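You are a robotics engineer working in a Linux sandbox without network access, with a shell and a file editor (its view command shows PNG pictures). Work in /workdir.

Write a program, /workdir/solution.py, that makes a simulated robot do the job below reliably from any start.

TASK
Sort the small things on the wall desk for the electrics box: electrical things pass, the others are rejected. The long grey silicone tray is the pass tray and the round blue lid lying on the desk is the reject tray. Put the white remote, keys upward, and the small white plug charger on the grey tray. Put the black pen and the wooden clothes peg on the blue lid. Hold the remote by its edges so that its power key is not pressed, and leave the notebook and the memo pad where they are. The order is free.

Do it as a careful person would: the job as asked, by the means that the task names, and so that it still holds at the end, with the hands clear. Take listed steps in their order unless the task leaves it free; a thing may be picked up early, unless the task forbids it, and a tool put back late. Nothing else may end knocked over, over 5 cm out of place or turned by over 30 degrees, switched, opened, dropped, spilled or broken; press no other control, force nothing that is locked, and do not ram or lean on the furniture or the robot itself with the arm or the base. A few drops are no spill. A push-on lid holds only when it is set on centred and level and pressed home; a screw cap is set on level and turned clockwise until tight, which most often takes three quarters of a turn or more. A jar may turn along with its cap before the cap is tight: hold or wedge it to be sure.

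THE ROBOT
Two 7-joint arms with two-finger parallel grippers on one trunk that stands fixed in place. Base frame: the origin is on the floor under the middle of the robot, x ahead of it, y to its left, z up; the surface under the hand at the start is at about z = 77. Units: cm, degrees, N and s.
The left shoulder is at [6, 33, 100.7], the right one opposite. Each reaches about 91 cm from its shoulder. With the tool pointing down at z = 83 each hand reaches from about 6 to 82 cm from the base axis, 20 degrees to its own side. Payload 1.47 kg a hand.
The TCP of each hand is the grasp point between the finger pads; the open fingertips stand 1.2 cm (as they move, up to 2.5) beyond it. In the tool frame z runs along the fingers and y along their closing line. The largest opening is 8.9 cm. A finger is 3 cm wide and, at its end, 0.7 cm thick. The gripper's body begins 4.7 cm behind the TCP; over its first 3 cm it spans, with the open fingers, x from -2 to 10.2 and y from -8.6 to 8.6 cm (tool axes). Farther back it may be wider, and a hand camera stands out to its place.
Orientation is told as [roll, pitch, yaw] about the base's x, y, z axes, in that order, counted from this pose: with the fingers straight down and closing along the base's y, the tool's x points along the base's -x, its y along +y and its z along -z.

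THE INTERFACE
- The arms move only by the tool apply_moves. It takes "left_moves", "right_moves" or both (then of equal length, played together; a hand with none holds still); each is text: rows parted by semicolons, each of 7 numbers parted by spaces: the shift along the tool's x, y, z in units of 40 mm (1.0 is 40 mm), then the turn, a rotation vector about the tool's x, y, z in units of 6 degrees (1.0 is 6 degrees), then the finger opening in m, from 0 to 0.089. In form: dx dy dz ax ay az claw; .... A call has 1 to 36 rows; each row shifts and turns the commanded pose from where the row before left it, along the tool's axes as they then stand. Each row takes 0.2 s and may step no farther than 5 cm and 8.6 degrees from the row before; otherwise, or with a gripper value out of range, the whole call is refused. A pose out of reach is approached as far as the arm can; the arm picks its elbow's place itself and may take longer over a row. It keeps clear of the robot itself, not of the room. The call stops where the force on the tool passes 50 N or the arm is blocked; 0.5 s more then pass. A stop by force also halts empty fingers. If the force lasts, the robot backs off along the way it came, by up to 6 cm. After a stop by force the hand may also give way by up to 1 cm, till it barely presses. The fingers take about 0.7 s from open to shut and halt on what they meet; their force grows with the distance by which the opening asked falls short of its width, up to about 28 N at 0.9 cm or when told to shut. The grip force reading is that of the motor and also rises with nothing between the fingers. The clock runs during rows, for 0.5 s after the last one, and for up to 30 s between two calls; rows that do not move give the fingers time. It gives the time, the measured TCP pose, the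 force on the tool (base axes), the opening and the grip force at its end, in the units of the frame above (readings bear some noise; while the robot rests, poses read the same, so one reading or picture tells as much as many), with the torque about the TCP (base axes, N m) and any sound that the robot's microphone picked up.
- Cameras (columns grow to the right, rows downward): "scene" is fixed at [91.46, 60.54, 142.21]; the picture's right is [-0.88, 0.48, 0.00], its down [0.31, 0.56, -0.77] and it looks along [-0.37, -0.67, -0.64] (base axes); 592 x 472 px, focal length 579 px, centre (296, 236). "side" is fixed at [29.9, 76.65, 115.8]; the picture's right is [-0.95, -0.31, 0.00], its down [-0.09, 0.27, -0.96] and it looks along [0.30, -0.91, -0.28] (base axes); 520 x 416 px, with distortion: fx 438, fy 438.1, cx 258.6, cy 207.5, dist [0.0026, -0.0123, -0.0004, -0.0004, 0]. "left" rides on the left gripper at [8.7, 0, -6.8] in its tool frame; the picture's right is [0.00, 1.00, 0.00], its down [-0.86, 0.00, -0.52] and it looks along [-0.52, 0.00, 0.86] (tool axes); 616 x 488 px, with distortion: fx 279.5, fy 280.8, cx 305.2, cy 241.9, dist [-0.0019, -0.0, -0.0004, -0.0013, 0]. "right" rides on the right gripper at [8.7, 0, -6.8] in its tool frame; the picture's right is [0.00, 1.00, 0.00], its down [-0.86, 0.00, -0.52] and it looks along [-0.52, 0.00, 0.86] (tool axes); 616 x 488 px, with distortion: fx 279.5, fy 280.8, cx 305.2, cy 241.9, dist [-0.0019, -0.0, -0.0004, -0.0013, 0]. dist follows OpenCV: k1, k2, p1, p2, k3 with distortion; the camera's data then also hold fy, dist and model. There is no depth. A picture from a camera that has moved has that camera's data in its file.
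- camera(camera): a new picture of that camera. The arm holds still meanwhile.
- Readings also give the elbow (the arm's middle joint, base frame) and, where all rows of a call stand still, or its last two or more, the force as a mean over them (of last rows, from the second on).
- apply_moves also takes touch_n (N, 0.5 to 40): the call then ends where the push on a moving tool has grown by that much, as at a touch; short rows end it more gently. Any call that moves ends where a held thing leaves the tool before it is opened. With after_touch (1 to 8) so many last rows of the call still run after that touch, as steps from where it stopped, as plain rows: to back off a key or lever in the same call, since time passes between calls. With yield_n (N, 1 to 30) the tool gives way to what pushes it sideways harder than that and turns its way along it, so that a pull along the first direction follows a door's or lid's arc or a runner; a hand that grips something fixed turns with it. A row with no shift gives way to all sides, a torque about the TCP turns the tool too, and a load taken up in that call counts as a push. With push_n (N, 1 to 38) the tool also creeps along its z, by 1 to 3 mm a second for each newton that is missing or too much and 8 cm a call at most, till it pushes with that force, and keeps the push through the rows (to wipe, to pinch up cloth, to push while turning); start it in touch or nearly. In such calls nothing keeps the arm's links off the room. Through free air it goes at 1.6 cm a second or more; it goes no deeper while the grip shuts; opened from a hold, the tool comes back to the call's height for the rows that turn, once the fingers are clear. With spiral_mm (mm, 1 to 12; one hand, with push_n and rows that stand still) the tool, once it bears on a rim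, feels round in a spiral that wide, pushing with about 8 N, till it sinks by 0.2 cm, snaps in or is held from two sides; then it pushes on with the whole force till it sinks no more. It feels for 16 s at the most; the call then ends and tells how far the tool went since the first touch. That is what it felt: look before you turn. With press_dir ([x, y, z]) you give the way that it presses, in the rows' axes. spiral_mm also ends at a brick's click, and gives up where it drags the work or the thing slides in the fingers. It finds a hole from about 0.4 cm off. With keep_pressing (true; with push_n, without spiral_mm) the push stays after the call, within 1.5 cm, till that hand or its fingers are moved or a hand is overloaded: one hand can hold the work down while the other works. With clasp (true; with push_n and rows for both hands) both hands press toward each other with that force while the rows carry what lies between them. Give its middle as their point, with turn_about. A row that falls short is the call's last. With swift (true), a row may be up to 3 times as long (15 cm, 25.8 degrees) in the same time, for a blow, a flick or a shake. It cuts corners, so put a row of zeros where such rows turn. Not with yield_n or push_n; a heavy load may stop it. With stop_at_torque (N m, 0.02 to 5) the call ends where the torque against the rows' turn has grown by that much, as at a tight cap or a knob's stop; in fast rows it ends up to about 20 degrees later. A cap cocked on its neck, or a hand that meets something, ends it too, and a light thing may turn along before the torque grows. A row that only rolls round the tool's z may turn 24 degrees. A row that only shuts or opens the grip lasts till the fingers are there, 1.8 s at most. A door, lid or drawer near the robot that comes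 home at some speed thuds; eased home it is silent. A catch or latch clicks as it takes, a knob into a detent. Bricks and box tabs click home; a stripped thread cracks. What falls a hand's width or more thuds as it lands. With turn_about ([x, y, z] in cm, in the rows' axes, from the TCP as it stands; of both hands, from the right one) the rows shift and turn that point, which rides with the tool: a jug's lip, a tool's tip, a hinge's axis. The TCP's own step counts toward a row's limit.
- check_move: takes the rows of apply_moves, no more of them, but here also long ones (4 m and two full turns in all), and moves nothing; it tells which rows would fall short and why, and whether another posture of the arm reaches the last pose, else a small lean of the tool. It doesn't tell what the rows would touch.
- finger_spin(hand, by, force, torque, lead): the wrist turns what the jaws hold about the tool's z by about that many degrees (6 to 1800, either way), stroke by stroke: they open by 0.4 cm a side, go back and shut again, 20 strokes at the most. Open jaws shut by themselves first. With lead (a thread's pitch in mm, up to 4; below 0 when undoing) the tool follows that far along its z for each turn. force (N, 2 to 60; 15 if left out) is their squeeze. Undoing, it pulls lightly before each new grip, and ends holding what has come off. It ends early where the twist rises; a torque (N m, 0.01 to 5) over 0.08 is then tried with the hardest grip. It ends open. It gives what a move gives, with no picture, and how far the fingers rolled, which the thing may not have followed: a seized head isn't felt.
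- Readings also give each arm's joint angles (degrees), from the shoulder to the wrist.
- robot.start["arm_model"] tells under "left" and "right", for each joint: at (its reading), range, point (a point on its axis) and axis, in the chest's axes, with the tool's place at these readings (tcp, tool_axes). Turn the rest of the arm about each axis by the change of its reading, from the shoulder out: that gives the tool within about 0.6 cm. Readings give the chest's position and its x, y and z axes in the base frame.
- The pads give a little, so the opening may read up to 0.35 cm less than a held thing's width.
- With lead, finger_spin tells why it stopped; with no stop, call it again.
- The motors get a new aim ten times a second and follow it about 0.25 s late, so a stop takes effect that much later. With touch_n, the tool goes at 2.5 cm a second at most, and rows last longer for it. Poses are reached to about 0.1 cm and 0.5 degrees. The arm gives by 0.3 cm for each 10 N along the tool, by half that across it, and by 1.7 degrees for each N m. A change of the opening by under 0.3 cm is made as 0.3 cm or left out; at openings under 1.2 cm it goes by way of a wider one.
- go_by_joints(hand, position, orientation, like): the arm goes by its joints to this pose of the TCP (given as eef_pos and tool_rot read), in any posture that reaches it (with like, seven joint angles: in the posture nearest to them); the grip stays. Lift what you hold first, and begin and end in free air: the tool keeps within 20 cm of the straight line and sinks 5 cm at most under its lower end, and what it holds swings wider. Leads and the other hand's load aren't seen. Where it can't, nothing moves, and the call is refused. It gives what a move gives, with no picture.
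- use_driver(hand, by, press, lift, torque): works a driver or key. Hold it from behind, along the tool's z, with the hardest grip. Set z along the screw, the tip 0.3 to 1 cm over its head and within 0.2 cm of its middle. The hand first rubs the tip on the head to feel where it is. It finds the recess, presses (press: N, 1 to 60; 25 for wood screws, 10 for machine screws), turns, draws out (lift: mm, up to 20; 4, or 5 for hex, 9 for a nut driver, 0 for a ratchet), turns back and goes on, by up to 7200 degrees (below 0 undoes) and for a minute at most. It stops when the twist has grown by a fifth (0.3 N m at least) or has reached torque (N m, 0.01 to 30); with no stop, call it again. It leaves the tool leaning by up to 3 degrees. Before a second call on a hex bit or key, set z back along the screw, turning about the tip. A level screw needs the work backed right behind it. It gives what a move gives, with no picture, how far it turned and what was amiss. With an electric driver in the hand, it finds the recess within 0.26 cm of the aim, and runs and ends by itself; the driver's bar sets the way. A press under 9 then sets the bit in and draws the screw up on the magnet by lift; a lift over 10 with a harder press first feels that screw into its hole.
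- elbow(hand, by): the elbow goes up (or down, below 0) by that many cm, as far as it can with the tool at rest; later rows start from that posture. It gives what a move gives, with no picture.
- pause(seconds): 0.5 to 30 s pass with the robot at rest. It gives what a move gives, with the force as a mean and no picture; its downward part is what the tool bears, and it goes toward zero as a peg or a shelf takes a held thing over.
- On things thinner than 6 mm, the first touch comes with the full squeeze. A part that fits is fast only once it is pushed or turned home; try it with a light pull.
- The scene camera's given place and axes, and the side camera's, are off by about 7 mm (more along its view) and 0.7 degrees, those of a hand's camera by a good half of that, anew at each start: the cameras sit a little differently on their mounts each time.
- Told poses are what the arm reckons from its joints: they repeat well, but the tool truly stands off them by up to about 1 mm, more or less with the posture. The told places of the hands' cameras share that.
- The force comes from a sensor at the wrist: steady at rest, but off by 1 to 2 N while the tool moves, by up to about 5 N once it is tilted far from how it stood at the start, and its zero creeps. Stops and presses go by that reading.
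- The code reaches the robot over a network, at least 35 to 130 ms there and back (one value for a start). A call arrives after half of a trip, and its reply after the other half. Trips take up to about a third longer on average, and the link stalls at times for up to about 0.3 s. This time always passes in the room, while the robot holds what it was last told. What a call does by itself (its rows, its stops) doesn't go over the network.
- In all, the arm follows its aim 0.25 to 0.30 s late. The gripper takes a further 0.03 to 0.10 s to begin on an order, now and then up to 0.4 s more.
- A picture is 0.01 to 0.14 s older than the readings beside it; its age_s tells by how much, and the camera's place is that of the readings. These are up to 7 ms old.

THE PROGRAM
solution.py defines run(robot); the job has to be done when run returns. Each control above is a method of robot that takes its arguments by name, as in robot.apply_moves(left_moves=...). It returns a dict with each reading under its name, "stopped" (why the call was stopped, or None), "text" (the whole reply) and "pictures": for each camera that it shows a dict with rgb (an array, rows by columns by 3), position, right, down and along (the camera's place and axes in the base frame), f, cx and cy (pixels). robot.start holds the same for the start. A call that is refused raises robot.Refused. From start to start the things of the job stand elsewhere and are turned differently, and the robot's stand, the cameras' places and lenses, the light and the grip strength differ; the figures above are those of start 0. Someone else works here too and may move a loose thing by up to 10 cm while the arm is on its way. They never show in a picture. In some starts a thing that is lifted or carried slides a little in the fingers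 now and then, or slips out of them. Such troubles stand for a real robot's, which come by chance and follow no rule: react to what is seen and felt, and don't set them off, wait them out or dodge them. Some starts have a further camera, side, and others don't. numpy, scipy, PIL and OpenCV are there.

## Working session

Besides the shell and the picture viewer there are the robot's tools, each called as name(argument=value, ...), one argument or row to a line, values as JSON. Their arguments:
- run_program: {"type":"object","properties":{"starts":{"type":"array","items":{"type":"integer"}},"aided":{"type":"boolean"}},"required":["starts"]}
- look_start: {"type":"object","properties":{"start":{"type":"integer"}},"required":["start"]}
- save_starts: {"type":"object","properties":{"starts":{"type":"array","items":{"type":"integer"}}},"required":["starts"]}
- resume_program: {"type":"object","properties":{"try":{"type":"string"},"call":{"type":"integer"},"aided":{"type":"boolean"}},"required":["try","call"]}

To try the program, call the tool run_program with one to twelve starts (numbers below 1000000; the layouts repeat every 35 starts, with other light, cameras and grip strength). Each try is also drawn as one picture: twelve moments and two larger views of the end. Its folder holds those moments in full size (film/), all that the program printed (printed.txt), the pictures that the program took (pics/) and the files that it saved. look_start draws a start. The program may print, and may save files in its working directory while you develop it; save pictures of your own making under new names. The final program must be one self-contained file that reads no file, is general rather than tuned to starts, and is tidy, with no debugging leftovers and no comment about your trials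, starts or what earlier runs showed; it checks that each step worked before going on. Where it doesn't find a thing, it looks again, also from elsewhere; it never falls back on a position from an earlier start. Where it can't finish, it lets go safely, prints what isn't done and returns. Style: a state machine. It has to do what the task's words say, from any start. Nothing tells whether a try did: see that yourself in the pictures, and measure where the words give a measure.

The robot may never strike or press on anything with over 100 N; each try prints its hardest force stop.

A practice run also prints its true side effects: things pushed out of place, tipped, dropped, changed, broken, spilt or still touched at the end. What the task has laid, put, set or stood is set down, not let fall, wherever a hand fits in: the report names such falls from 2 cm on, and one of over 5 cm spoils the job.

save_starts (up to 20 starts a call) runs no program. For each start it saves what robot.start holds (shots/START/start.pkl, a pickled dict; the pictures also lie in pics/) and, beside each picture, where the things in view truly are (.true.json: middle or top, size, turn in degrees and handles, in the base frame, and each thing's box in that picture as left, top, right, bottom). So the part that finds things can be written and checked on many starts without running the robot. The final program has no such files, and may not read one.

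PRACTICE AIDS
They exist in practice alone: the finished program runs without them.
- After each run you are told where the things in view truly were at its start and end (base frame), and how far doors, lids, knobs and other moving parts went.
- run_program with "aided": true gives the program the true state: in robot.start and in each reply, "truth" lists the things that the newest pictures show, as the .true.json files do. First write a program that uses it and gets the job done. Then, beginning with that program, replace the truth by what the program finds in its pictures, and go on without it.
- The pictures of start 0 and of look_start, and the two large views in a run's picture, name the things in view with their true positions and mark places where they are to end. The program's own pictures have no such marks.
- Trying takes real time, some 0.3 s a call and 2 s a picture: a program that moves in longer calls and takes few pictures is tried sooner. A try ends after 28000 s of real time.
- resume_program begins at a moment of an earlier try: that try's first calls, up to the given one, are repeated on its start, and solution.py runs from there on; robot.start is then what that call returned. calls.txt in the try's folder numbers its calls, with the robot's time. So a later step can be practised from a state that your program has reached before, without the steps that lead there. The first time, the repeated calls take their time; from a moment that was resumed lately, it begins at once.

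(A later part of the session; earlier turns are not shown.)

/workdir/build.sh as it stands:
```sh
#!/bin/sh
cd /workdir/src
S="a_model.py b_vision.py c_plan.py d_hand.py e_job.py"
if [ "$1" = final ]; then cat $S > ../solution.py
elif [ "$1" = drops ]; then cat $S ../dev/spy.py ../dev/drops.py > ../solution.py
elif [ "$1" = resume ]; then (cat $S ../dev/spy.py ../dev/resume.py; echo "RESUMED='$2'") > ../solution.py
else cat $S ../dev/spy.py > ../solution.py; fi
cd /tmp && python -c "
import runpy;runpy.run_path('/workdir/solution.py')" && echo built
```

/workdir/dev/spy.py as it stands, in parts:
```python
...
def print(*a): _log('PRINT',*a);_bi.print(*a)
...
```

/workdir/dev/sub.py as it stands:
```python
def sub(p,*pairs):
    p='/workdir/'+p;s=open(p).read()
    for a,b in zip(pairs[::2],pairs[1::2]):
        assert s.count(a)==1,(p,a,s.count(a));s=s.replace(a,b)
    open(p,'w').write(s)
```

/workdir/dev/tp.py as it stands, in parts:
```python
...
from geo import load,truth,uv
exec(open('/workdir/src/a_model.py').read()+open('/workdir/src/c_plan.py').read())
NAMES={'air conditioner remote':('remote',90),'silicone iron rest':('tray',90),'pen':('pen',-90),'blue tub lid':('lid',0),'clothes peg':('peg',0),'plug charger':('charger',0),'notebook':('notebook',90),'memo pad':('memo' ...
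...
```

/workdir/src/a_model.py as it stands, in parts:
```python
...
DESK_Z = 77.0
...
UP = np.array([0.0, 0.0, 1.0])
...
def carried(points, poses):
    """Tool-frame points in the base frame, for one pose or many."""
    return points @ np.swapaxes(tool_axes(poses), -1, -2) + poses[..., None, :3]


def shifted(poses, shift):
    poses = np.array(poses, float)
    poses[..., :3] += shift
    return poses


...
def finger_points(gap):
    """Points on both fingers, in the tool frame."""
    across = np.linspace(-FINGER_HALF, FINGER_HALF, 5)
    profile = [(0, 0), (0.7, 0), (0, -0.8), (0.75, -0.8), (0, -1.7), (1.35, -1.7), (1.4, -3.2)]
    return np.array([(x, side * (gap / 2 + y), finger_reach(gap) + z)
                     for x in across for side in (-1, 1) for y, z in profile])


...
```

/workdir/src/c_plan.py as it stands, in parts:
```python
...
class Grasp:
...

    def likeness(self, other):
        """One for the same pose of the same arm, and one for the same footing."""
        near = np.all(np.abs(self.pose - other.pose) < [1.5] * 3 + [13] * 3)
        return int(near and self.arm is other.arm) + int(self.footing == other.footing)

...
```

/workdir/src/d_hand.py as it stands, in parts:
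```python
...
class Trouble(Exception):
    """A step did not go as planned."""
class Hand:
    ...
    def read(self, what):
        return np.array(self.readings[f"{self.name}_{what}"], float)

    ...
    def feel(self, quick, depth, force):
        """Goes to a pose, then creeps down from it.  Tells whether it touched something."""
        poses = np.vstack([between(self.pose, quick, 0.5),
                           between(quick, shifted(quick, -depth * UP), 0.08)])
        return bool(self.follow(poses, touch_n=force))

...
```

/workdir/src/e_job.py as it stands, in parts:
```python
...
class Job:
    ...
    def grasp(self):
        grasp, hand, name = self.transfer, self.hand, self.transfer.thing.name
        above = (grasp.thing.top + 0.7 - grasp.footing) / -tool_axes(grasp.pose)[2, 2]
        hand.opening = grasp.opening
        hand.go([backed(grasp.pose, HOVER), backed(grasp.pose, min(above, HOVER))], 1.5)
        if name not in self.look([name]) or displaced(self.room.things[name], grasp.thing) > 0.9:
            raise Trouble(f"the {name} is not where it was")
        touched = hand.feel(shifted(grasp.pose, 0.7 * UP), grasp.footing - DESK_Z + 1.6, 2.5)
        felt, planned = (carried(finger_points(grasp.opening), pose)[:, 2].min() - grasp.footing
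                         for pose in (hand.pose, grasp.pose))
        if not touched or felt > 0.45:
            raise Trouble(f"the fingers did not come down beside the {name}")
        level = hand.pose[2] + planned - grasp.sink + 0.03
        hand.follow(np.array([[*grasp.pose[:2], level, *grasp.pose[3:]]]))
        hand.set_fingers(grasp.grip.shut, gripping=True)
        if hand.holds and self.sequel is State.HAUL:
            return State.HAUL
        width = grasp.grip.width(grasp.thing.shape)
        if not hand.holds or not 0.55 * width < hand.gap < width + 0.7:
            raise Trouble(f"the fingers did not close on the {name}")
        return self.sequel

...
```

run_program(
  starts=[85,86,87,88,89,105,106,107,108,109],
  aided=true,
)

```text
start 85: the program ran to its end; ended at 178 s after 76 calls; force stops 0; side effects: none; picture: runs/026_start85/film.png
truly, at the start (base frame, cm): air conditioner remote middle [68.8, 10.6, 79.1], turned -45.0 degrees; silicone iron rest middle [55.6, -10.9, 77.6], turned 45.0 degrees; pen middle [76.2, 10.3, 78.7], turned -55.0 degrees; blue tub lid middle [82.1, -10.5, 77.5], turned -45.0 degrees; clothes peg middle [76.9, -21.2, 77.5], turned 101.0 degrees; plug charger middle [87.7, 37.6, 78.2], turned 53.0 degrees; power key middle [68.4, 10.2, 80.2], slid to -0.0 (shut 0.0, open 0.2); notebook middle [72.5, 6.9, 77.6], turned -51.0 degrees; memo pad middle [68.8, -1.5, 78.6], turned -69.0 degrees; peg jaw middle [76.1, -20.9, 77.5], turned to -0.0 degrees (shut 0.0, open 15.0)
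truly, at the end (base frame, cm): air conditioner remote middle [53.7, -8.5, 78.5], turned -136.0 degrees; silicone iron rest middle [55.6, -10.9, 77.6], turned 45.0 degrees; pen middle [81.6, -11.1, 78.4], turned -60.0 degrees; blue tub lid middle [82.3, -10.7, 77.5], turned -45.0 degrees; clothes peg middle [80.4, -7.4, 78.4], turned -150.0 degrees; plug charger middle [62.7, -17.8, 78.8], turned -46.0 degrees; power key middle [53.4, -8.2, 79.6], slid to -0.0 (shut 0.0, open 0.2); memo pad middle [68.8, -1.5, 78.6], turned -69.0 degrees; notebook middle [72.5, 6.9, 77.6], turned -51.0 degrees; peg jaw middle [80.4, -8.3, 78.4], turned to -0.0 degrees (shut 0.0, open 15.0); right desk drawer middle [69.8, 2.9, 68.0], slid to 0.0 (shut 0.0, open 28.0)
truly, parts that move: power key slides from 0 (shut) to 2 (open) mm: -0 at the start, -0 to -0 on the way, -0 at the end; peg jaw turns from 0 (shut) to 15 (open) degrees: -0 at the start, -0 to -0 on the way, -0 at the end; right desk drawer slides from 0 (shut) to 280 (open) mm: 0 at the start, 0 to 0 on the way, 0 at the end; left desk drawer slides from 0 (shut) to 280 (open) mm: 0 at the start, 0 to 0 on the way, 0 at the end

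start 86: the program ran to its end; ended at 248 s after 110 calls; force stops 0; side effects: none; picture: runs/026_start86/film.png
truly, at the start (base frame, cm): air conditioner remote middle [64.8, 6.6, 79.1], turned -45.0 degrees; silicone iron rest middle [51.6, -14.8, 77.6], turned 45.0 degrees; pen middle [72.2, 6.3, 78.7], turned -55.0 degrees; blue tub lid middle [78.1, -14.5, 77.5], turned -45.0 degrees; clothes peg middle [68.8, -28.3, 77.5], turned -48.0 degrees; plug charger middle [87.5, 26.1, 78.2], turned 114.0 degrees; memo pad middle [64.8, -5.4, 78.6], turned -69.0 degrees; peg jaw middle [69.7, -28.1, 77.5], turned to -0.0 degrees (shut 0.0, open 15.0); power key middle [64.5, 6.2, 80.2], slid to -0.0 (shut 0.0, open 0.2); notebook middle [68.5, 2.9, 77.6], turned -51.0 degrees
truly, at the end (base frame, cm): air conditioner remote middle [49.7, -12.6, 78.5], turned -136.0 degrees; silicone iron rest middle [51.6, -14.8, 77.6], turned 45.0 degrees; pen middle [77.7, -14.8, 78.4], turned -61.0 degrees; blue tub lid middle [78.2, -14.5, 77.5], turned -45.0 degrees; clothes peg middle [76.5, -11.8, 78.4], turned 19.0 degrees; plug charger middle [58.5, -21.7, 78.8], turned 135.0 degrees; power key middle [49.3, -12.2, 79.6], slid to -0.0 (shut 0.0, open 0.2); memo pad middle [64.8, -5.4, 78.6], turned -69.0 degrees; notebook middle [68.5, 2.9, 77.6], turned -51.0 degrees; peg jaw middle [76.7, -10.9, 78.4], turned to -0.0 degrees (shut 0.0, open 15.0); right desk drawer middle [69.8, 2.9, 68.0], slid to 0.0 (shut 0.0, open 28.0)
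truly, parts that move: peg jaw turns from 0 (shut) to 15 (open) degrees: -0 at the start, -0 to -0 on the way, -0 at the end; power key slides from 0 (shut) to 2 (open) mm: -0 at the start, -0 to -0 on the way, -0 at the end; right desk drawer slides from 0 (shut) to 280 (open) mm: 0 at the start, 0 to 0 on the way, 0 at the end; left desk drawer slides from 0 (shut) to 280 (open) mm: 0 at the start, 0 to 0 on the way, 0 at the end
Trouble in GRASP: the peg is not where it was
Trouble in GRASP: the fingers did not come down beside the charger
Trouble in GRASP: the fingers did not come down beside the charger

start 87: the program ran to its end; ended at 174 s after 77 calls; force stops 0; side effects: none; picture: runs/026_start87/film.png
truly, at the start (base frame, cm): air conditioner remote middle [57.9, 13.8, 79.1], turned -45.0 degrees; silicone iron rest middle [44.7, -7.6, 77.6], turned 45.0 degrees; pen middle [65.3, 13.5, 78.7], turned -55.0 degrees; blue tub lid middle [71.2, -7.3, 77.5], turned -45.0 degrees; clothes peg middle [68.4, -19.9, 77.5], turned -31.0 degrees; plug charger middle [85.8, 23.9, 78.2], turned 142.0 degrees; power key middle [57.6, 13.5, 80.2], slid to -0.0 (shut 0.0, open 0.2); notebook middle [61.6, 10.1, 77.6], turned -51.0 degrees; memo pad middle [57.9, 1.8, 78.6], turned -69.0 degrees; right desk drawer middle [62.7, 10.0, 68.0], slid to 0.0 (shut 0.0, open 28.0)
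truly, at the end (base frame, cm): air conditioner remote middle [42.7, -5.3, 78.5], turned -134.0 degrees; silicone iron rest middle [44.7, -7.6, 77.6], turned 45.0 degrees; pen middle [70.8, -7.5, 78.4], turned -61.0 degrees; blue tub lid middle [71.2, -7.3, 77.5], turned -45.0 degrees; clothes peg middle [69.7, -4.4, 78.4], turned 29.0 degrees; plug charger middle [53.0, -14.0, 78.8], turned 44.0 degrees; power key middle [42.4, -5.0, 79.6], slid to -0.0 (shut 0.0, open 0.2); memo pad middle [57.9, 1.8, 78.6], turned -69.0 degrees; notebook middle [61.6, 10.1, 77.6], turned -51.0 degrees; peg jaw middle [69.7, -3.6, 78.4], turned to -0.0 degrees (shut 0.0, open 15.0); right desk drawer middle [62.7, 10.0, 68.0], slid to 0.0 (shut 0.0, open 28.0)
truly, parts that move: power key slides from 0 (shut) to 2 (open) mm: -0 at the start, -0 to -0 on the way, -0 at the end; right desk drawer slides from 0 (shut) to 280 (open) mm: 0 at the start, 0 to 0 on the way, 0 at the end; peg jaw turns from 0 (shut) to 15 (open) degrees: -0 at the start, -0 to -0 on the way, -0 at the end

start 88: the program ran to its end; ended at 186 s after 79 calls; force stops 0; side effects: none; picture: runs/026_start88/film.png
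truly, at the start (base frame, cm): air conditioner remote middle [57.1, 18.6, 79.1], turned -45.0 degrees; silicone iron rest middle [43.8, -2.8, 77.6], turned 45.0 degrees; pen middle [64.4, 18.3, 78.7], turned -55.0 degrees; blue tub lid middle [70.4, -2.5, 77.5], turned -45.0 degrees; clothes peg middle [63.9, -22.2, 77.5], turned -74.0 degrees; plug charger middle [82.3, 41.2, 78.2], turned -19.0 degrees; power key middle [56.7, 18.2, 80.2], slid to -0.0 (shut 0.0, open 0.2); notebook middle [60.7, 14.9, 77.6], turned -51.0 degrees; memo pad middle [57.1, 6.6, 78.6], turned -69.0 degrees; peg jaw middle [64.8, -22.5, 77.5], turned to -0.0 degrees (shut 0.0, open 15.0); right desk drawer middle [62.7, 10.0, 68.0], slid to 0.0 (shut 0.0, open 28.0)
truly, at the end (base frame, cm): air conditioner remote middle [41.8, -0.5, 78.5], turned -136.0 degrees; silicone iron rest middle [43.8, -2.8, 77.6], turned 45.0 degrees; pen middle [70.1, -2.2, 78.4], turned -120.0 degrees; blue tub lid middle [70.4, -2.5, 77.5], turned -45.0 degrees; clothes peg middle [68.5, -5.7, 78.4], turned -31.0 degrees; plug charger middle [50.8, -8.6, 78.8], turned 44.0 degrees; power key middle [41.5, -0.2, 79.6], slid to -0.0 (shut 0.0, open 0.2); memo pad middle [57.1, 6.6, 78.6], turned -69.0 degrees; notebook middle [60.7, 14.9, 77.6], turned -51.0 degrees; peg jaw middle [69.3, -5.4, 78.4], turned to -0.0 degrees (shut 0.0, open 15.0); right desk drawer middle [62.7, 10.0, 68.0], slid to 0.0 (shut 0.0, open 28.0)
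truly, parts that move: power key slides from 0 (shut) to 2 (open) mm: -0 at the start, -0 to -0 on the way, -0 at the end; peg jaw turns from 0 (shut) to 15 (open) degrees: -0 at the start, -0 to -0 on the way, -0 at the end; right desk drawer slides from 0 (shut) to 280 (open) mm: 0 at the start, 0 to 0 on the way, 0 at the end; left desk drawer slides from 0 (shut) to 280 (open) mm: 0 at the start, 0 to 0 on the way, 0 at the end

start 89: the program ran to its end; ended at 165 s after 73 calls; force stops 0; side effects: none; picture: runs/026_start89/film.png
truly, at the start (base frame, cm): air conditioner remote middle [58.5, 10.1, 79.1], turned -45.0 degrees; silicone iron rest middle [45.3, -11.4, 77.6], turned 45.0 degrees; pen middle [65.9, 9.8, 78.7], turned -55.0 degrees; blue tub lid middle [71.8, -11.0, 77.5], turned -45.0 degrees; clothes peg middle [63.3, -20.2, 77.5], turned 47.0 degrees; plug charger middle [75.6, 21.3, 78.2], turned -84.0 degrees; memo pad middle [58.5, -2.0, 78.6], turned -69.0 degrees; peg jaw middle [63.1, -19.4, 77.5], turned to -0.0 degrees (shut 0.0, open 15.0); power key middle [58.2, 9.7, 80.2], slid to -0.0 (shut 0.0, open 0.2); notebook middle [62.2, 6.4, 77.6], turned -51.0 degrees; right desk drawer middle [59.2, 6.5, 68.0], slid to 0.0 (shut 0.0, open 28.0)
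truly, at the end (base frame, cm): air conditioner remote middle [43.1, -8.5, 78.5], turned -135.0 degrees; silicone iron rest middle [45.3, -11.4, 77.6], turned 45.0 degrees; pen middle [71.2, -11.2, 78.4], turned -70.0 degrees; blue tub lid middle [71.9, -11.0, 77.5], turned -45.0 degrees; clothes peg middle [70.6, -8.1, 78.4], turned 19.0 degrees; plug charger middle [51.1, -17.7, 78.8], turned -136.0 degrees; power key middle [42.7, -8.2, 79.6], slid to -0.0 (shut 0.0, open 0.2); memo pad middle [58.5, -2.0, 78.6], turned -69.0 degrees; notebook middle [62.2, 6.4, 77.6], turned -51.0 degrees; peg jaw middle [70.8, -7.3, 78.4], turned to -0.0 degrees (shut 0.0, open 15.0); right desk drawer middle [59.2, 6.5, 68.0], slid to 0.0 (shut 0.0, open 28.0)
truly, parts that move: peg jaw turns from 0 (shut) to 15 (open) degrees: -0 at the start, -0 to -0 on the way, -0 at the end; power key slides from 0 (shut) to 2 (open) mm: -0 at the start, -0 to -0 on the way, -0 at the end; right desk drawer slides from 0 (shut) to 280 (open) mm: 0 at the start, 0 to 0 on the way, 0 at the end; left desk drawer slides from 0 (shut) to 280 (open) mm: 0 at the start, 0 to 0 on the way, 0 at the end

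start 105: the program ran to its end; ended at 185 s after 80 calls; force stops 0; side effects: none; picture: runs/026_start105/film.png
truly, at the start (base frame, cm): air conditioner remote middle [57.6, 11.0, 79.1], turned -45.0 degrees; silicone iron rest middle [44.4, -10.4, 77.6], turned 45.0 degrees; pen middle [65.0, 10.7, 78.7], turned -55.0 degrees; blue tub lid middle [70.9, -10.1, 77.5], turned -45.0 degrees; clothes peg middle [78.0, -16.0, 77.5], turned 47.0 degrees; plug charger middle [83.9, 18.8, 78.2], turned 126.0 degrees; power key middle [57.3, 10.6, 80.2], slid to -0.0 (shut 0.0, open 0.2); notebook middle [61.3, 7.3, 77.6], turned -51.0 degrees; memo pad middle [57.6, -1.0, 78.6], turned -69.0 degrees; right desk drawer middle [62.7, 2.9, 68.0], slid to 0.0 (shut 0.0, open 28.0)
truly, at the end (base frame, cm): air conditioner remote middle [42.2, -8.0, 78.5], turned -134.0 degrees; silicone iron rest middle [44.4, -10.4, 77.6], turned 45.0 degrees; pen middle [70.6, -10.1, 78.4], turned -60.0 degrees; blue tub lid middle [70.9, -10.1, 77.5], turned -45.0 degrees; clothes peg middle [69.4, -7.4, 78.4], turned 30.0 degrees; plug charger middle [51.6, -15.8, 78.8], turned 45.0 degrees; power key middle [41.8, -7.7, 79.6], slid to -0.0 (shut 0.0, open 0.2); memo pad middle [57.6, -1.0, 78.6], turned -69.0 degrees; notebook middle [61.3, 7.3, 77.6], turned -51.0 degrees; peg jaw middle [69.5, -6.6, 78.4], turned to -0.0 degrees (shut 0.0, open 15.0); right desk drawer middle [62.7, 2.9, 68.0], slid to 0.0 (shut 0.0, open 28.0)
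truly, parts that move: power key slides from 0 (shut) to 2 (open) mm: -0 at the start, -0 to -0 on the way, -0 at the end; right desk drawer slides from 0 (shut) to 280 (open) mm: 0 at the start, 0 to 0 on the way, 0 at the end; peg jaw turns from 0 (shut) to 15 (open) degrees: -0 at the start, -0 to -0 on the way, -0 at the end
Trouble in GRASP: the remote is not where it was

start 106: the program ran to its end; ended at 202 s after 87 calls; force stops 0; side effects: none; picture: runs/026_start106/film.png
truly, at the start (base frame, cm): air conditioner remote middle [67.0, 8.8, 79.1], turned -45.0 degrees; silicone iron rest middle [53.8, -12.6, 77.6], turned 45.0 degrees; pen middle [74.4, 8.5, 78.7], turned -55.0 degrees; blue tub lid middle [80.3, -12.3, 77.5], turned -45.0 degrees; clothes peg middle [69.3, -23.0, 77.5], turned -124.0 degrees; plug charger middle [79.1, 27.3, 78.2], turned -166.0 degrees; memo pad middle [67.0, -3.2, 78.6], turned -69.0 degrees; power key middle [66.7, 8.4, 80.2], slid to -0.0 (shut 0.0, open 0.2); peg jaw middle [69.6, -23.8, 77.5], turned to -0.0 degrees (shut 0.0, open 15.0); notebook middle [70.7, 5.1, 77.6], turned -51.0 degrees; right desk drawer middle [66.3, -0.6, 68.0], slid to 0.0 (shut 0.0, open 28.0)
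truly, at the end (base frame, cm): air conditioner remote middle [52.0, -10.2, 78.5], turned -135.0 degrees; silicone iron rest middle [53.8, -12.6, 77.6], turned 45.0 degrees; pen middle [79.9, -12.6, 78.4], turned -60.0 degrees; blue tub lid middle [80.5, -12.5, 77.5], turned -45.0 degrees; clothes peg middle [81.9, -15.2, 78.4], turned -150.0 degrees; plug charger middle [61.1, -19.0, 78.8], turned 135.0 degrees; power key middle [51.6, -9.8, 79.6], slid to -0.0 (shut 0.0, open 0.2); memo pad middle [67.0, -3.2, 78.6], turned -69.0 degrees; notebook middle [70.7, 5.1, 77.6], turned -51.0 degrees; right desk drawer middle [66.3, -0.6, 68.0], slid to 0.0 (shut 0.0, open 28.0); peg jaw middle [81.9, -16.1, 78.4], turned to -0.0 degrees (shut 0.0, open 15.0)
truly, parts that move: power key slides from 0 (shut) to 2 (open) mm: -0 at the start, -0 to -0 on the way, -0 at the end; peg jaw turns from 0 (shut) to 15 (open) degrees: -0 at the start, -0 to -0 on the way, -0 at the end; right desk drawer slides from 0 (shut) to 280 (open) mm: 0 at the start, 0 to 0 on the way, 0 at the end
Trouble in CARRY: the left hand was stopped in row 14 (left hand): the held thing left the tool

start 107: the program ran to its end; ended at 168 s after 74 calls; force stops 0; side effects: none; picture: runs/026_start107/film.png
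truly, at the start (base frame, cm): air conditioner remote middle [57.6, 11.0, 79.1], turned -45.0 degrees; silicone iron rest middle [44.4, -10.4, 77.6], turned 45.0 degrees; pen middle [65.0, 10.7, 78.7], turned -55.0 degrees; blue tub lid middle [70.9, -10.1, 77.5], turned -45.0 degrees; clothes peg middle [63.3, -24.7, 77.5], turned 21.0 degrees; plug charger middle [86.2, 22.0, 78.2], turned 6.0 degrees; power key middle [57.3, 10.6, 80.2], slid to -0.0 (shut 0.0, open 0.2); notebook middle [61.3, 7.3, 77.6], turned -51.0 degrees; peg jaw middle [63.5, -23.8, 77.5], turned to -0.0 degrees (shut 0.0, open 15.0); memo pad middle [57.6, -1.0, 78.6], turned -69.0 degrees; right desk drawer middle [62.7, 2.9, 68.0], slid to 0.0 (shut 0.0, open 28.0)
truly, at the end (base frame, cm): air conditioner remote middle [42.1, -8.0, 78.5], turned -134.0 degrees; silicone iron rest middle [44.4, -10.4, 77.6], turned 45.0 degrees; pen middle [70.6, -10.5, 78.4], turned -60.0 degrees; blue tub lid middle [70.9, -10.1, 77.5], turned -45.0 degrees; clothes peg middle [69.3, -7.7, 78.4], turned 30.0 degrees; plug charger middle [50.1, -17.2, 78.8], turned -134.0 degrees; power key middle [41.8, -7.7, 79.6], slid to -0.0 (shut 0.0, open 0.2); memo pad middle [57.6, -1.0, 78.6], turned -69.0 degrees; notebook middle [61.3, 7.3, 77.6], turned -51.0 degrees; peg jaw middle [69.4, -6.8, 78.4], turned to -0.0 degrees (shut 0.0, open 15.0); right desk drawer middle [62.7, 2.9, 68.0], slid to 0.0 (shut 0.0, open 28.0)
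truly, parts that move: power key slides from 0 (shut) to 2 (open) mm: -0 at the start, -0 to -0 on the way, -0 at the end; peg jaw turns from 0 (shut) to 15 (open) degrees: -0 at the start, -0 to -0 on the way, -0 at the end; right desk drawer slides from 0 (shut) to 280 (open) mm: 0 at the start, 0 to 0 on the way, 0 at the end; left desk drawer slides from 0 (shut) to 280 (open) mm: 0 at the start, 0 to 0 on the way, 0 at the end

start 108: the program ran to its end; ended at 182 s after 78 calls; force stops 0; side effects: none; picture: runs/026_start108/film.png
truly, at the start (base frame, cm): air conditioner remote middle [57.4, 11.2, 79.1], turned -45.0 degrees; silicone iron rest middle [44.2, -10.2, 77.6], turned 45.0 degrees; pen middle [64.8, 10.9, 78.7], turned -55.0 degrees; blue tub lid middle [70.7, -9.9, 77.5], turned -45.0 degrees; clothes peg middle [63.8, -27.2, 77.5], turned -129.0 degrees; plug charger middle [83.7, 37.9, 78.2], turned -168.0 degrees; power key middle [57.1, 10.8, 80.2], slid to -0.0 (shut 0.0, open 0.2); notebook middle [61.1, 7.5, 77.6], turned -51.0 degrees; memo pad middle [57.4, -0.8, 78.6], turned -69.0 degrees; peg jaw middle [64.1, -28.0, 77.5], turned to -0.0 degrees (shut 0.0, open 15.0); right desk drawer middle [62.7, 2.9, 68.0], slid to 0.0 (shut 0.0, open 28.0)
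truly, at the end (base frame, cm): air conditioner remote middle [42.1, -8.0, 78.5], turned -135.0 degrees; silicone iron rest middle [44.2, -10.2, 77.6], turned 45.0 degrees; pen middle [70.5, -10.1, 78.4], turned -60.0 degrees; blue tub lid middle [70.8, -9.9, 77.5], turned -45.0 degrees; clothes peg middle [69.0, -6.7, 78.4], turned -149.0 degrees; plug charger middle [51.5, -16.0, 78.8], turned 45.0 degrees; power key middle [41.7, -7.7, 79.6], slid to -0.0 (shut 0.0, open 0.2); memo pad middle [57.4, -0.8, 78.6], turned -69.0 degrees; notebook middle [61.1, 7.5, 77.6], turned -51.0 degrees; peg jaw middle [68.9, -7.6, 78.4], turned to -0.0 degrees (shut 0.0, open 15.0); right desk drawer middle [62.7, 2.9, 68.0], slid to 0.0 (shut 0.0, open 28.0)
truly, parts that move: power key slides from 0 (shut) to 2 (open) mm: -0 at the start, -0 to -0 on the way, -0 at the end; peg jaw turns from 0 (shut) to 15 (open) degrees: -0 at the start, -0 to -0 on the way, -0 at the end; right desk drawer slides from 0 (shut) to 280 (open) mm: 0 at the start, 0 to 0 on the way, 0 at the end; left desk drawer slides from 0 (shut) to 280 (open) mm: 0 at the start, 0 to 0 on the way, 0 at the end

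start 109: the program ran to its end; ended at 279 s after 129 calls; force stops 0; side effects: none; picture: runs/026_start109/film.png
truly, at the start (base frame, cm): air conditioner remote middle [57.8, 10.8, 79.1], turned -45.0 degrees; silicone iron rest middle [44.6, -10.7, 77.6], turned 45.0 degrees; pen middle [65.2, 10.5, 78.7], turned -55.0 degrees; blue tub lid middle [71.1, -10.3, 77.5], turned -45.0 degrees; clothes peg middle [64.2, -30.4, 77.5], turned 18.0 degrees; plug charger middle [92.5, 25.6, 78.2], turned 107.0 degrees; power key middle [57.5, 10.4, 80.2], slid to -0.0 (shut 0.0, open 0.2); notebook middle [61.5, 7.1, 77.6], turned -51.0 degrees; memo pad middle [57.8, -1.2, 78.6], turned -69.0 degrees; peg jaw middle [64.4, -29.6, 77.5], turned to -0.0 degrees (shut 0.0, open 15.0); right desk drawer middle [62.7, 2.9, 68.0], slid to 0.0 (shut 0.0, open 28.0)
truly, at the end (base frame, cm): air conditioner remote middle [42.6, -8.2, 78.5], turned -135.0 degrees; silicone iron rest middle [44.6, -10.7, 77.6], turned 45.0 degrees; pen middle [70.6, -10.6, 78.4], turned -61.0 degrees; blue tub lid middle [71.1, -10.2, 77.5], turned -45.0 degrees; clothes peg middle [69.7, -7.6, 78.4], turned 29.0 degrees; plug charger middle [53.4, -17.2, 78.8], turned 45.0 degrees; power key middle [42.3, -7.9, 79.6], slid to -0.0 (shut 0.0, open 0.2); memo pad middle [57.8, -1.3, 78.6], turned -69.0 degrees; notebook middle [61.5, 7.1, 77.6], turned -51.0 degrees; peg jaw middle [69.7, -6.7, 78.4], turned to -0.0 degrees (shut 0.0, open 15.0); right desk drawer middle [62.7, 2.9, 68.0], slid to 0.0 (shut 0.0, open 28.0)
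truly, parts that move: power key slides from 0 (shut) to 2 (open) mm: -0 at the start, -0 to -0 on the way, -0 at the end; peg jaw turns from 0 (shut) to 15 (open) degrees: -0 at the start, -0 to -0 on the way, -0 at the end; right desk drawer slides from 0 (shut) to 280 (open) mm: 0 at the start, 0 to 0 on the way, 0 at the end; left desk drawer slides from 0 (shut) to 280 (open) mm: 0 at the start, 0 to 0 on the way, 0 at the end
Trouble in CARRY: the left hand was stopped in row 5 (left hand): the held thing left the tool
Trouble in CARRY: the right hand was stopped in row 5 (right hand): the held thing left the tool
Trouble in CARRY: the left hand was stopped in row 5 (left hand): the held thing left the tool
```

```bash
cd /workdir; for r in 026_start86 026_start109 025_start84 025_start81; do echo "=== $r"; grep -nE -B3 -A1 "PRINT Trouble in (GRASP|CARRY: the (left|right))" runs/$r/dbg.txt | grep -vE "^--|RECOVER|^[0-9]+-(GRASP|CARRY)" | sed -E 's/ q \[[^]]*\] e \[[^]]*\]//' | cut -c1-190; grep -n "  plan" runs/$r/dbg.txt | tail -12 | cut -c1-150; done
```

```text
=== 026_start86
41-   . 26 66.4 right 5 [68.79, -27.7, 81.7] [-0.4, 34.9, 132.8] F [0.1, 0.2, -0.1] gap 2.44 
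42-  look 27 right  | sought | cpu 0.1
43:PRINT Trouble in GRASP: the peg is not where it was
105-   . 66 152.2 left 4 [84.95, 24.62, 82.65] [0.1, 40.1, -156.9] F [-0.3, -0.8, 1.1] gap 8.88 
106-  look 67 left charger(-0.0 -0.1 -1) | sought | cpu 0.2
107-   . 68 158.7 left 28 [87.42, 25.74, 78.88] [0.0, 40.0, -156.3] F [-0.8, -0.2, 2.7] gap 8.88 
108:PRINT Trouble in GRASP: the fingers did not come down beside the charger
120-   . 73 165.7 left 4 [85.66, 25.55, 82.7] [0.1, 29.9, -171.8] F [-0.3, -0.4, 0.6] gap 8.88 
121-  look 74 left charger(-0.1 0.0 -0) | sought | cpu 0.2
122-   . 75 171.8 left 26 [87.4, 25.79, 78.78] [0.0, 30.0, -171.8] F [0.3, -0.1, 1.4] gap 8.88 
123:PRINT Trouble in GRASP: the fingers did not come down beside the charger
72:  plan remote CARRY left [64.9, 6.5, 80.6, 45.9, 0.0, 0.0] open 6.8 w 4.8 foot 78.2 cost 1.5 spot [49.8, -12.7, 77.6, 314.5] cpu 0.6
80:  plan remote CARRY left [65.0, 6.8, 80.6, 45.7, 0.0, 0.0] open 6.8 w 4.8 foot 78.2 cost 0.0 spot [49.8, -12.7, 77.6, 314.5] cpu 0.3
99:  plan charger HAUL left [87.2, 25.6, 79.6, 21.8, 40.0, 0.0] open 8.9 w 6.2 foot 77.0 cost 4.1 spot [78.8, 26.0, 77.0, 111.8] cpu 0.5
103:  plan charger HAUL left [87.4, 25.7, 79.6, 23.5, 40.0, 0.0] open 8.9 w 6.2 foot 77.0 cost 2.6 spot [79.0, 26.1, 77.0, 113.5] cpu 0.3
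114:  plan charger HAUL left [87.4, 25.8, 79.6, 8.5, 30.0, 0.0] open 8.9 w 6.2 foot 77.0 cost 8.4 spot [79.0, 26.2, 77.0, 113.5] cpu 0.3
118:  plan charger HAUL left [87.4, 25.8, 79.6, 8.1, 30.0, 0.0] open 8.9 w 6.2 foot 77.0 cost 6.9 spot [79.0, 26.1, 77.0, 113.1] cpu 0.4
129:  plan charger CARRY left [87.0, 26.4, 80.3, -65.5, 45.0, 10.0] open 6.0 w 3.6 foot 77.0 cost 17.1 spot [59.3, -22.3, 77.6, 494.5] cpu 0.2
133:  plan charger HAUL left [87.3, 25.8, 79.6, 7.5, 45.0, 0.0] open 8.9 w 6.2 foot 77.0 cost 12.3 spot [78.9, 26.1, 77.0, 112.5] cpu 0.3
135:  plan charger HAUL left [87.3, 25.8, 79.6, 7.5, 45.0, 0.0] open 8.9 w 6.2 foot 77.0 cost 12.3 spot [78.9, 26.1, 77.0, 112.5] cpu 0.3
139:  plan charger HAUL left [87.3, 25.8, 79.6, 8.4, 45.0, 0.0] open 8.9 w 6.2 foot 77.0 cost 10.8 spot [78.9, 26.1, 77.0, 113.4] cpu 0.3
153:  plan charger CARRY left [78.8, 26.2, 79.9, -67.7, 20.0, 0.0] open 6.0 w 3.6 foot 77.0 cost 2.2 spot [59.3, -22.3, 77.6, 494.5] cpu 2.4
157:  plan charger CARRY left [78.8, 26.1, 79.9, -67.8, 20.0, 0.0] open 6.0 w 3.6 foot 77.0 cost 0.7 spot [59.3, -22.3, 77.6, 494.5] cpu 1.2
=== 026_start109
69-   . 46 107.0 left 4 [57.96, 10.97, 80.69] [-0.3, -0.3, -133.7] F [-0.5, 0.1, 0.8] gap 4.83 
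71-   . 47 108.5 left 5 [57.98, 10.96, 83.62] [-0.2, -0.3, -133.7] F [0.0, 0.5, -0.2] gap 3.81 STOP stopped in row 5 (left hand): the held thing left the tool; the commanded pose is now the 
72:PRINT Trouble in CARRY: the left hand was stopped in row 5 (left hand): the held thing left the tool
91-   . 59 133.8 right 4 [57.9, 11.01, 80.58] [0.1, 0.4, -133.7] F [-0.5, -0.3, -0.2] gap 4.79 
93-   . 60 135.1 right 5 [57.97, 11.06, 83.81] [0.1, 0.4, -133.7] F [-0.4, -0.2, 0.3] gap 3.77 STOP stopped in row 5 (right hand): the held thing left the tool; the commanded pose is now the
94:PRINT Trouble in CARRY: the right hand was stopped in row 5 (right hand): the held thing left the tool
113-   . 72 160.2 left 4 [58.01, 11.33, 80.97] [-0.3, -15.5, -135.4] F [-0.1, 0.6, 1.7] gap 4.79 
115-   . 73 161.9 left 5 [58.02, 11.32, 83.98] [-0.3, -15.5, -135.4] F [-0.1, 0.4, 0.5] gap 3.81 STOP stopped in row 5 (left hand): the held thing left the tool; the commanded pose is now th
116:PRINT Trouble in CARRY: the left hand was stopped in row 5 (left hand): the held thing left the tool
58:  plan remote CARRY left [58.1, 11.0, 80.6, 45.7, 0.0, 0.0] open 6.8 w 4.8 foot 78.2 cost 1.5 spot [42.8, -8.3, 77.6, 315.5] cpu 0.5
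63:  plan remote CARRY left [58.0, 11.0, 80.6, 45.9, 0.0, 0.0] open 6.8 w 4.8 foot 78.2 cost 0.0 spot [42.8, -8.3, 77.6, 315.5] cpu 0.3
80:  plan remote CARRY right [58.0, 11.1, 80.6, 46.7, 0.0, 0.0] open 6.8 w 4.8 foot 78.2 cost 4.5 spot [42.8, -8.3, 77.6, 315.5] cpu 0.4
85:  plan remote CARRY right [57.9, 11.0, 80.6, 46.5, 0.0, 0.0] open 6.8 w 4.8 foot 78.2 cost 3.0 spot [42.8, -8.3, 77.6, 315.5] cpu 0.3
102:  plan remote CARRY left [58.0, 11.1, 81.7, 46.3, -15.0, 0.0] open 6.8 w 4.8 foot 79.0 cost 5.9 spot [42.8, -8.3, 77.6, 315.5] cpu 0.5
107:  plan remote CARRY left [58.0, 11.3, 80.9, 45.0, -15.0, 0.0] open 6.8 w 4.8 foot 78.2 cost 6.4 spot [42.8, -8.3, 77.6, 315.5] cpu 0.2
124:  plan remote CARRY left [57.4, 11.0, 80.9, 42.7, 15.0, 0.0] open 6.8 w 4.8 foot 78.2 cost 10.9 spot [42.8, -8.3, 77.6, 315.5] cpu 0.4
128:  plan remote CARRY left [57.6, 11.1, 80.9, 43.6, 15.0, 0.0] open 6.8 w 4.8 foot 78.2 cost 9.4 spot [42.8, -8.3, 77.6, 315.5] cpu 0.2
147:  plan charger HAUL left [92.4, 25.4, 79.5, 9.2, 55.0, 0.0] open 8.9 w 6.2 foot 77.0 cost 8.3 spot [83.9, 25.7, 77.0, 104.2] cpu 0.4
151:  plan charger HAUL left [92.4, 25.3, 79.5, 12.2, 55.0, 0.0] open 8.9 w 6.2 foot 77.0 cost 7.1 spot [83.9, 25.7, 77.0, 107.2] cpu 0.3
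165:  plan charger CARRY left [83.5, 25.7, 80.3, -77.3, 30.0, 10.0] open 6.0 w 3.6 foot 77.0 cost 6.5 spot [52.5, -17.8, 77.6, 405.5] cpu 0.4
169:  plan charger CARRY left [83.4, 25.5, 80.3, -76.6, 30.0, 10.0] open 6.0 w 3.6 foot 77.0 cost 4.4 spot [52.5, -17.8, 77.6, 405.5] cpu 0.3
=== 025_start84
240-   . 144 270.8 left 4 [81.67, 19.22, 82.65] [0.4, 30.2, 159.8] F [0.4, 0.3, 0.0] gap 8.88 
241-  look 145 left charger(-0.1 -0.2 -1) | sought | cpu 0.3
242-   . 146 277.1 left 26 [83.42, 18.51, 78.85] [-0.1, 30.2, 159.5] F [0.4, 0.4, 1.6] gap 8.88 
243:PRINT Trouble in GRASP: the fingers did not come down beside the charger
255-   . 151 283.4 left 4 [81.65, 19.12, 82.63] [-0.1, 29.9, 159.0] F [0.2, 0.2, 0.1] gap 8.88 
256-  look 152 left charger(-0.1 -0.2 -1) | sought | cpu 0.3
257-   . 153 289.8 left 26 [83.35, 18.47, 78.87] [0.0, 30.3, 159.6] F [0.2, 0.5, 1.4] gap 8.88 
258:PRINT Trouble in GRASP: the fingers did not come down beside the charger
294-   . 174 333.6 left 6 [75.12, 21.81, 84.66] [5.4, -5.3, -110.9] F [0.3, 0.1, -0.2] gap 3.74 
295-   . 175 337.3 left 36 [66.41, 3.07, 84.59] [5.4, -5.2, -110.9] F [0.3, 0.2, 0.2] gap 0.0 STOP stopped in row 16 (left hand): the held thing left the tool; the commanded pose is now the
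296:PRINT Trouble in CARRY: the left hand was stopped in row 16 (left hand): the held thing left the tool
228:  plan charger CARRY left [82.8, 17.6, 80.3, 59.8, 35.0, -10.0] open 4.8 w 2.4 foot 77.0 cost 7.2 spot [55.5, -21.2, 77.6, 434.7] cpu 0.5
232:  plan charger HAUL left [83.3, 18.6, 79.6, -20.9, 30.0, 0.0] open 8.9 w 6.2 foot 77.0 cost 3.0 spot [75.3, 21.9, 77.0, 429.1] cpu 0.3
234:  plan charger HAUL left [83.3, 18.6, 79.6, -20.9, 30.0, 0.0] open 8.9 w 6.2 foot 77.0 cost 3.0 spot [75.3, 21.9, 77.0, 429.1] cpu 0.3
238:  plan charger HAUL left [83.3, 18.5, 79.6, -20.5, 30.0, 0.0] open 8.9 w 6.2 foot 77.0 cost 1.5 spot [75.3, 21.8, 77.0, 429.5] cpu 0.3
249:  plan charger HAUL left [83.4, 18.5, 79.6, -20.6, 30.0, 0.0] open 8.9 w 6.2 foot 77.0 cost 4.5 spot [75.4, 21.8, 77.0, 69.4] cpu 0.3
253:  plan charger HAUL left [83.4, 18.5, 79.6, -20.6, 30.0, 0.0] open 8.9 w 6.2 foot 77.0 cost 4.5 spot [75.4, 21.8, 77.0, 69.4] cpu 0.4
264:  plan charger HAUL left [83.3, 18.4, 79.6, -5.3, 30.0, 0.0] open 8.9 w 6.2 foot 77.0 cost 4.5 spot [75.3, 21.8, 77.0, 69.7] cpu 0.4
268:  plan charger HAUL left [83.3, 18.4, 79.6, -5.7, 30.0, 0.0] open 8.9 w 6.2 foot 77.0 cost 3.0 spot [75.3, 21.8, 77.0, 69.3] cpu 0.3
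282:  plan charger CARRY left [75.2, 21.7, 79.9, 60.3, -5.0, -5.0] open 6.0 w 3.6 foot 77.0 cost 1.9 spot [55.5, -21.2, 77.6, 404.7] cpu 2.8
286:  plan charger CARRY left [75.1, 21.8, 79.9, 69.4, -5.0, -5.0] open 6.0 w 3.6 foot 77.0 cost 0.4 spot [55.5, -21.2, 77.6, 404.7] cpu 1.5
303:  plan charger CARRY right [68.9, 6.6, 81.0, 71.4, 15.0, 0.0] open 6.0 w 3.6 foot 78.2 cost 1.9 spot [55.5, -21.2, 77.6, 404.7] cpu 1.4
308:  plan charger CARRY right [68.8, 6.8, 81.0, 70.1, 15.0, 0.0] open 6.0 w 3.6 foot 78.2 cost 0.4 spot [55.5, -21.2, 77.6, 404.7] cpu 0.3
=== 025_start81
40-   . 23 45.0 left 5 [64.51, 9.41, 82.68] [0.0, 10.0, -156.3] F [0.0, 0.1, 0.0] gap 2.81 
41-  look 24 left pen(-0.5 0.4 1) | sought | cpu 0.2
42:PRINT Trouble in GRASP: the pen is not where it was
202-   . 123 238.5 left 4 [82.93, 44.87, 83.03] [0.0, 25.2, -179.1] F [-0.1, 0.5, 0.1] gap 6.05 
203-  look 124 left  | sought | cpu 0.2
204:PRINT Trouble in GRASP: the charger is not where it was
248-   . 150 281.5 left 6 [73.19, 24.72, 84.31] [0.0, -0.2, -156.9] F [-0.1, 0.3, -0.8] gap 3.61 
249-   . 151 284.5 left 34 [63.18, 11.77, 84.27] [0.0, 0.2, -151.0] F [0.1, 0.3, -0.2] gap 0.0 STOP stopped in row 13 (left hand): the held thing left the tool; the commanded pose is now the
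250:PRINT Trouble in CARRY: the left hand was stopped in row 13 (left hand): the held thing left the tool
264-   . 158 293.2 left 4 [65.9, 15.31, 83.71] [-0.1, -0.2, -156.0] F [0.3, 0.1, -0.2] gap 6.0 
265-  look 159 left charger*(0.1 -0.6 11) BAD | sought | cpu 0.3
266:PRINT Trouble in GRASP: the charger is not where it was
278-   . 164 299.8 left 4 [64.83, 14.74, 84.08] [-0.3, 15.1, -152.0] F [0.0, 0.1, -0.1] gap 6.0 
279-  look 165 left  | sought | cpu 0.3
280:PRINT Trouble in GRASP: the charger is not where it was
292-   . 170 306.9 left 5 [66.84, 15.73, 84.22] [0.1, -15.2, -159.2] F [-0.2, 0.6, 0.0] gap 6.0 
293-  look 171 left charger* MOVED(3.9)(0.8 1.0 93) BAD | sought | cpu 0.3
294:PRINT Trouble in GRASP: the charger is not where it was
307-   . 177 322.4 right 4 [64.5, 14.38, 84.23] [0.0, 20.3, -153.8] F [0.2, -0.3, 0.0] gap 6.0 
308-  look 178 right charger* MOVED(3.6)(0.6 0.8 -74) BAD | sought | cpu 0.3
309:PRINT Trouble in GRASP: the charger is not where it was
236:  plan charger CARRY left [73.1, 24.6, 79.6, 23.1, 5.0, 0.0] open 6.0 w 3.6 foot 77.0 cost 0.1 spot [45.6, -10.9, 77.6, 398.8] cpu 0.6
240:  plan charger CARRY left [73.2, 24.7, 79.5, 23.3, 0.0, 0.0] open 6.0 w 3.6 foot 77.0 cost 0.0 spot [45.6, -10.9, 77.6, 398.8] cpu 0.6
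258:  plan charger CARRY left [65.8, 15.2, 80.7, 26.7, 0.0, 0.0] open 6.0 w 3.6 foot 78.2 cost 0.0 spot [45.6, -10.9, 77.6, 398.8] cpu 0.4
262:  plan charger CARRY left [65.9, 15.3, 80.7, 24.3, 0.0, 0.0] open 6.0 w 3.6 foot 78.2 cost 0.0 spot [45.6, -10.9, 77.6, 398.8] cpu 0.4
272:  plan charger CARRY left [65.6, 15.2, 81.0, 25.0, 15.0, 0.0] open 6.0 w 3.6 foot 78.2 cost 1.9 spot [45.6, -10.9, 77.6, 398.8] cpu 0.6
276:  plan charger CARRY left [65.6, 15.1, 81.0, 28.2, 15.0, 0.0] open 6.0 w 3.6 foot 78.2 cost 0.4 spot [45.6, -10.9, 77.6, 398.8] cpu 0.4
286:  plan charger CARRY left [66.2, 15.3, 81.0, 28.0, -15.0, 0.0] open 6.0 w 3.6 foot 78.2 cost 1.9 spot [45.6, -10.9, 77.6, 398.8] cpu 0.6
290:  plan charger CARRY left [66.1, 15.4, 81.0, 20.7, -15.0, 0.0] open 6.0 w 3.6 foot 78.2 cost 0.4 spot [45.6, -10.9, 77.6, 398.8] cpu 0.3
300:  plan charger CARRY right [65.6, 15.1, 81.1, 24.9, 20.0, 0.0] open 6.0 w 3.6 foot 78.2 cost 2.2 spot [45.6, -10.9, 77.6, 398.8] cpu 0.6
305:  plan charger CARRY right [65.5, 15.0, 81.1, 26.6, 20.0, 0.0] open 6.0 w 3.6 foot 78.2 cost 0.7 spot [45.6, -10.9, 77.6, 398.8] cpu 0.4
315:  plan charger CARRY left [65.8, 15.1, 80.7, -152.8, 0.0, 0.0] open 6.0 w 3.6 foot 78.2 cost 2.4 spot [45.6, -10.9, 77.6, 398.8] cpu 0.6
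324:  plan charger CARRY left [65.3, 15.3, 80.7, -152.4, 0.0, 0.0] open 6.0 w 3.6 foot 78.2 cost 0.9 spot [45.6, -10.9, 77.6, 398.8] cpu 0.5
```

```bash
cd /workdir; cat > dev/c3.py <<'E'
import re,glob,ast
rows=[]
for f in sorted(glob.glob('/workdir/runs/0[12]*/dbg.txt')):
    L=open(f).read().split('\n');plan=None
    for i,l in enumerate(L):
        if l.startswith('  plan'): plan=l
        if l=='GRASP' and i+3<len(L) and L[i+3].startswith('   .') and plan:
            m=re.search(r'plan (\w+) (\w+ )?(left|right) (\[.*?\]) open (\S+) w (\S+) foot (\S+)',plan)
            if not m: continue
            p=ast.literal_eval(m[4]);a=re.findall(r'\[[^]]*\]',L[i+3]);pos=ast.literal_eval(a[0]);F=ast.literal_eval(a[2])
            rows.append((float(m[5]),p[4],p[5],round(pos[2]-p[2],2),F[2],'STOP' in L[i+3],m[1],f.split('/')[3],p[:2]))
for r in sorted(rows):
    if r[0]>8 or not r[5] or r[3]<-.55 or r[3]>.1: print(*r)
import numpy as np
for lo,hi in((2,3.3),(4,7),(8,9)):
    d=[r[3] for r in rows if lo<=r[0]<=hi];print(lo,hi,len(d),np.percentile(d,[0,5,50,95,100]))
E
python dev/c3.py
```

```text
2.8 5.0 0.0 -0.91 1.0 True pen 025_start80 [68.4, -1.5]
2.8 20.0 0.0 -0.91 1.0 True pen 025_start80 [68.4, -1.3]
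2.8 20.0 0.0 -0.87 1.2 True pen 025_start80 [68.5, -1.4]
2.8 35.0 0.0 -1.23 1.8 True pen 025_start80 [68.4, -1.9]
2.8 35.0 0.0 -0.91 1.1 True pen 025_start80 [68.2, -1.6]
6.8 0.0 0.0 -1.29 0.9 True remote 025_start83 [55.6, -4.1]
6.8 60.0 0.0 -0.86 1.9 True remote 025_start82 [57.8, 4.7]
8.2 60.0 0.0 -0.5 1.3 True charger 011_start15 [91.6, 33.8]
8.4 30.0 0.0 -0.65 0.6 True charger 010_start8 [86.3, 27.6]
8.9 -20.0 0.0 -0.65 0.8 True peg 026_start105 [77.9, -16.0]
8.9 30.0 0.0 -0.82 1.4 False charger 026_start86 [87.4, 25.8]
8.9 30.0 0.0 -0.75 1.6 False charger 025_start84 [83.3, 18.5]
8.9 30.0 0.0 -0.73 1.0 True charger 025_start84 [83.3, 18.4]
8.9 30.0 0.0 -0.73 1.4 False charger 025_start84 [83.4, 18.5]
8.9 30.0 0.0 -0.7 0.3 True charger 023_start78 [86.3, 28.0]
8.9 40.0 0.0 -0.72 2.7 False charger 026_start86 [87.4, 25.7]
8.9 40.0 0.0 -0.67 -0.8 True charger 019_start51 [87.4, 25.8]
8.9 45.0 0.0 -0.71 1.5 True charger 026_start86 [87.3, 25.8]
8.9 50.0 0.0 -0.67 1.0 True charger 023_start41 [91.2, 37.2]
8.9 50.0 0.0 -0.67 1.1 True charger 013_start41 [91.2, 37.2]
8.9 50.0 0.0 -0.66 1.2 True charger 017_start76 [91.1, 37.3]
8.9 50.0 0.0 -0.4 -0.2 True peg 010_start10 [65.7, -28.6]
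8.9 55.0 0.0 -0.59 0.0 True charger 018_start49 [88.2, 8.7]
8.9 55.0 0.0 -0.57 0.3 True charger 013_start39 [92.3, 25.3]
8.9 55.0 0.0 -0.55 0.6 True charger 026_start109 [92.4, 25.3]
8.9 55.0 0.0 -0.54 1.0 True charger 021_start6 [86.9, 59.2]
8.9 55.0 0.0 -0.53 0.8 True charger 025_start84 [88.3, 8.5]
8.9 55.0 0.0 -0.48 0.2 True peg 014_start39 [67.6, -28.7]
8.9 55.0 0.0 -0.48 0.8 True peg 014_start39 [68.7, -27.2]
8.9 55.0 0.0 -0.48 1.0 True peg 014_start39 [67.6, -28.7]
8.9 55.0 0.0 -0.48 1.2 True peg 014_start39 [66.4, -29.6]
8.9 55.0 0.0 -0.47 0.7 True peg 014_start39 [66.9, -29.3]
8.9 55.0 0.0 -0.47 1.3 True peg 014_start39 [67.6, -28.8]
8.9 55.0 0.0 -0.46 0.3 True peg 014_start39 [68.0, -28.3]
8.9 55.0 0.0 -0.44 0.3 True peg 014_start39 [66.4, -29.6]
8.9 60.0 0.0 -0.48 1.0 True charger 011_start16 [92.6, 19.6]
2 3.3 66 [-1.23  -0.9   -0.125 -0.03  -0.01 ]
4 7 76 [-1.29   -0.54   -0.415  -0.1175 -0.1   ]
8 9 29 [-0.82  -0.742 -0.57  -0.448 -0.4  ]
```

```bash
cd /workdir; python - <<'E'
import sys; sys.path.insert(0,'dev')
from sub import sub
sub('src/e_job.py',"""        touched = hand.feel(shifted(grasp.pose, 0.7 * UP), grasp.footing - DESK_Z + 1.6, 2.5)
        felt, planned = (carried(finger_points(grasp.opening), pose)[:, 2].min() - grasp.footing
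                         for pose in (hand.pose, grasp.pose))
        if not touched or felt > 0.45:
            raise Trouble(f"the fingers did not come down beside the {name}")
        level = hand.pose[2] + planned - grasp.sink + 0.03
""","""        start = shifted(grasp.pose, 0.7 * UP)
        touched = hand.feel(start, grasp.tip_height(start) - DESK_Z + 0.8, 2.5)
        if not touched or grasp.tip_height(hand.pose) > grasp.footing + 0.45:
            raise Trouble(f"the fingers did not come down beside the {name}")
        level = hand.pose[2] + grasp.tip_height(grasp.pose) - grasp.footing - grasp.sink + 0.03
""")
sub('src/c_plan.py','''    def likeness(self, other):
''','''    def tip_height(self, pose):
        """The height of the open fingers' lowest point, with the hand at that pose."""
        return carried(finger_points(self.opening), pose)[:, 2].min()

    def likeness(self, other):
''')
E
sh build.sh; sed -n 34,48p runs/026_start86/dbg.txt | cut -c1-150;  cd dev; python lk.py 026_start86 25 27 29 2>&1 | tail -3
```

```text
built
CHOOSE
  plan peg CARRY right [69.5, -28.7, 80.0, -47.1, 35.0, 0.0] open 2.5 w 1.4 foot 77.0 cost 4.6 spot [76.7, -11.4, 77.9, 30.0] cpu 2.3
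APPROACH
   . 24 63.3 right 15 [67.19, -26.16, 84.89] [-0.3, 34.9, 132.8] F [-0.1, 0.1, 0.1] gap 2.44 q [63, 43, -56, 110, 6, 26, 63] e [20, -15, 120] 
  look 25 right pen=(-0.4 -0.0 -0) peg(0.3 0.0 1) | sought | cpu 0.2
  plan peg CARRY right [69.6, -28.6, 80.0, -47.0, 35.0, 0.0] open 2.5 w 1.4 foot 77.0 cost 3.1 spot [76.7, -11.4, 77.9, 30.0] cpu 1.1
GRASP
   . 26 66.4 right 5 [68.79, -27.7, 81.7] [-0.4, 34.9, 132.8] F [0.1, 0.2, -0.1] gap 2.44 q [56, 47, -51, 108, 7, 23, 62] e [23, -15, 118] 
  look 27 right  | sought | cpu 0.1
PRINT Trouble in GRASP: the peg is not where it was
RECOVER
   . 28 68.3 right 5 [66.41, -25.24, 86.63] [0.1, 34.8, 133.2] F [0.0, 0.2, -0.1] gap 2.44 q [67, 42, -59, 111, 6, 29, 62] e [19, -15, 121] 
  look 29 right lid=(0.1 0.2 0) pen=(-0.4 -0.0 -0) peg(0.3 0.0 0) | sought | cpu 0.2
SURVEY
CHOOSE
```

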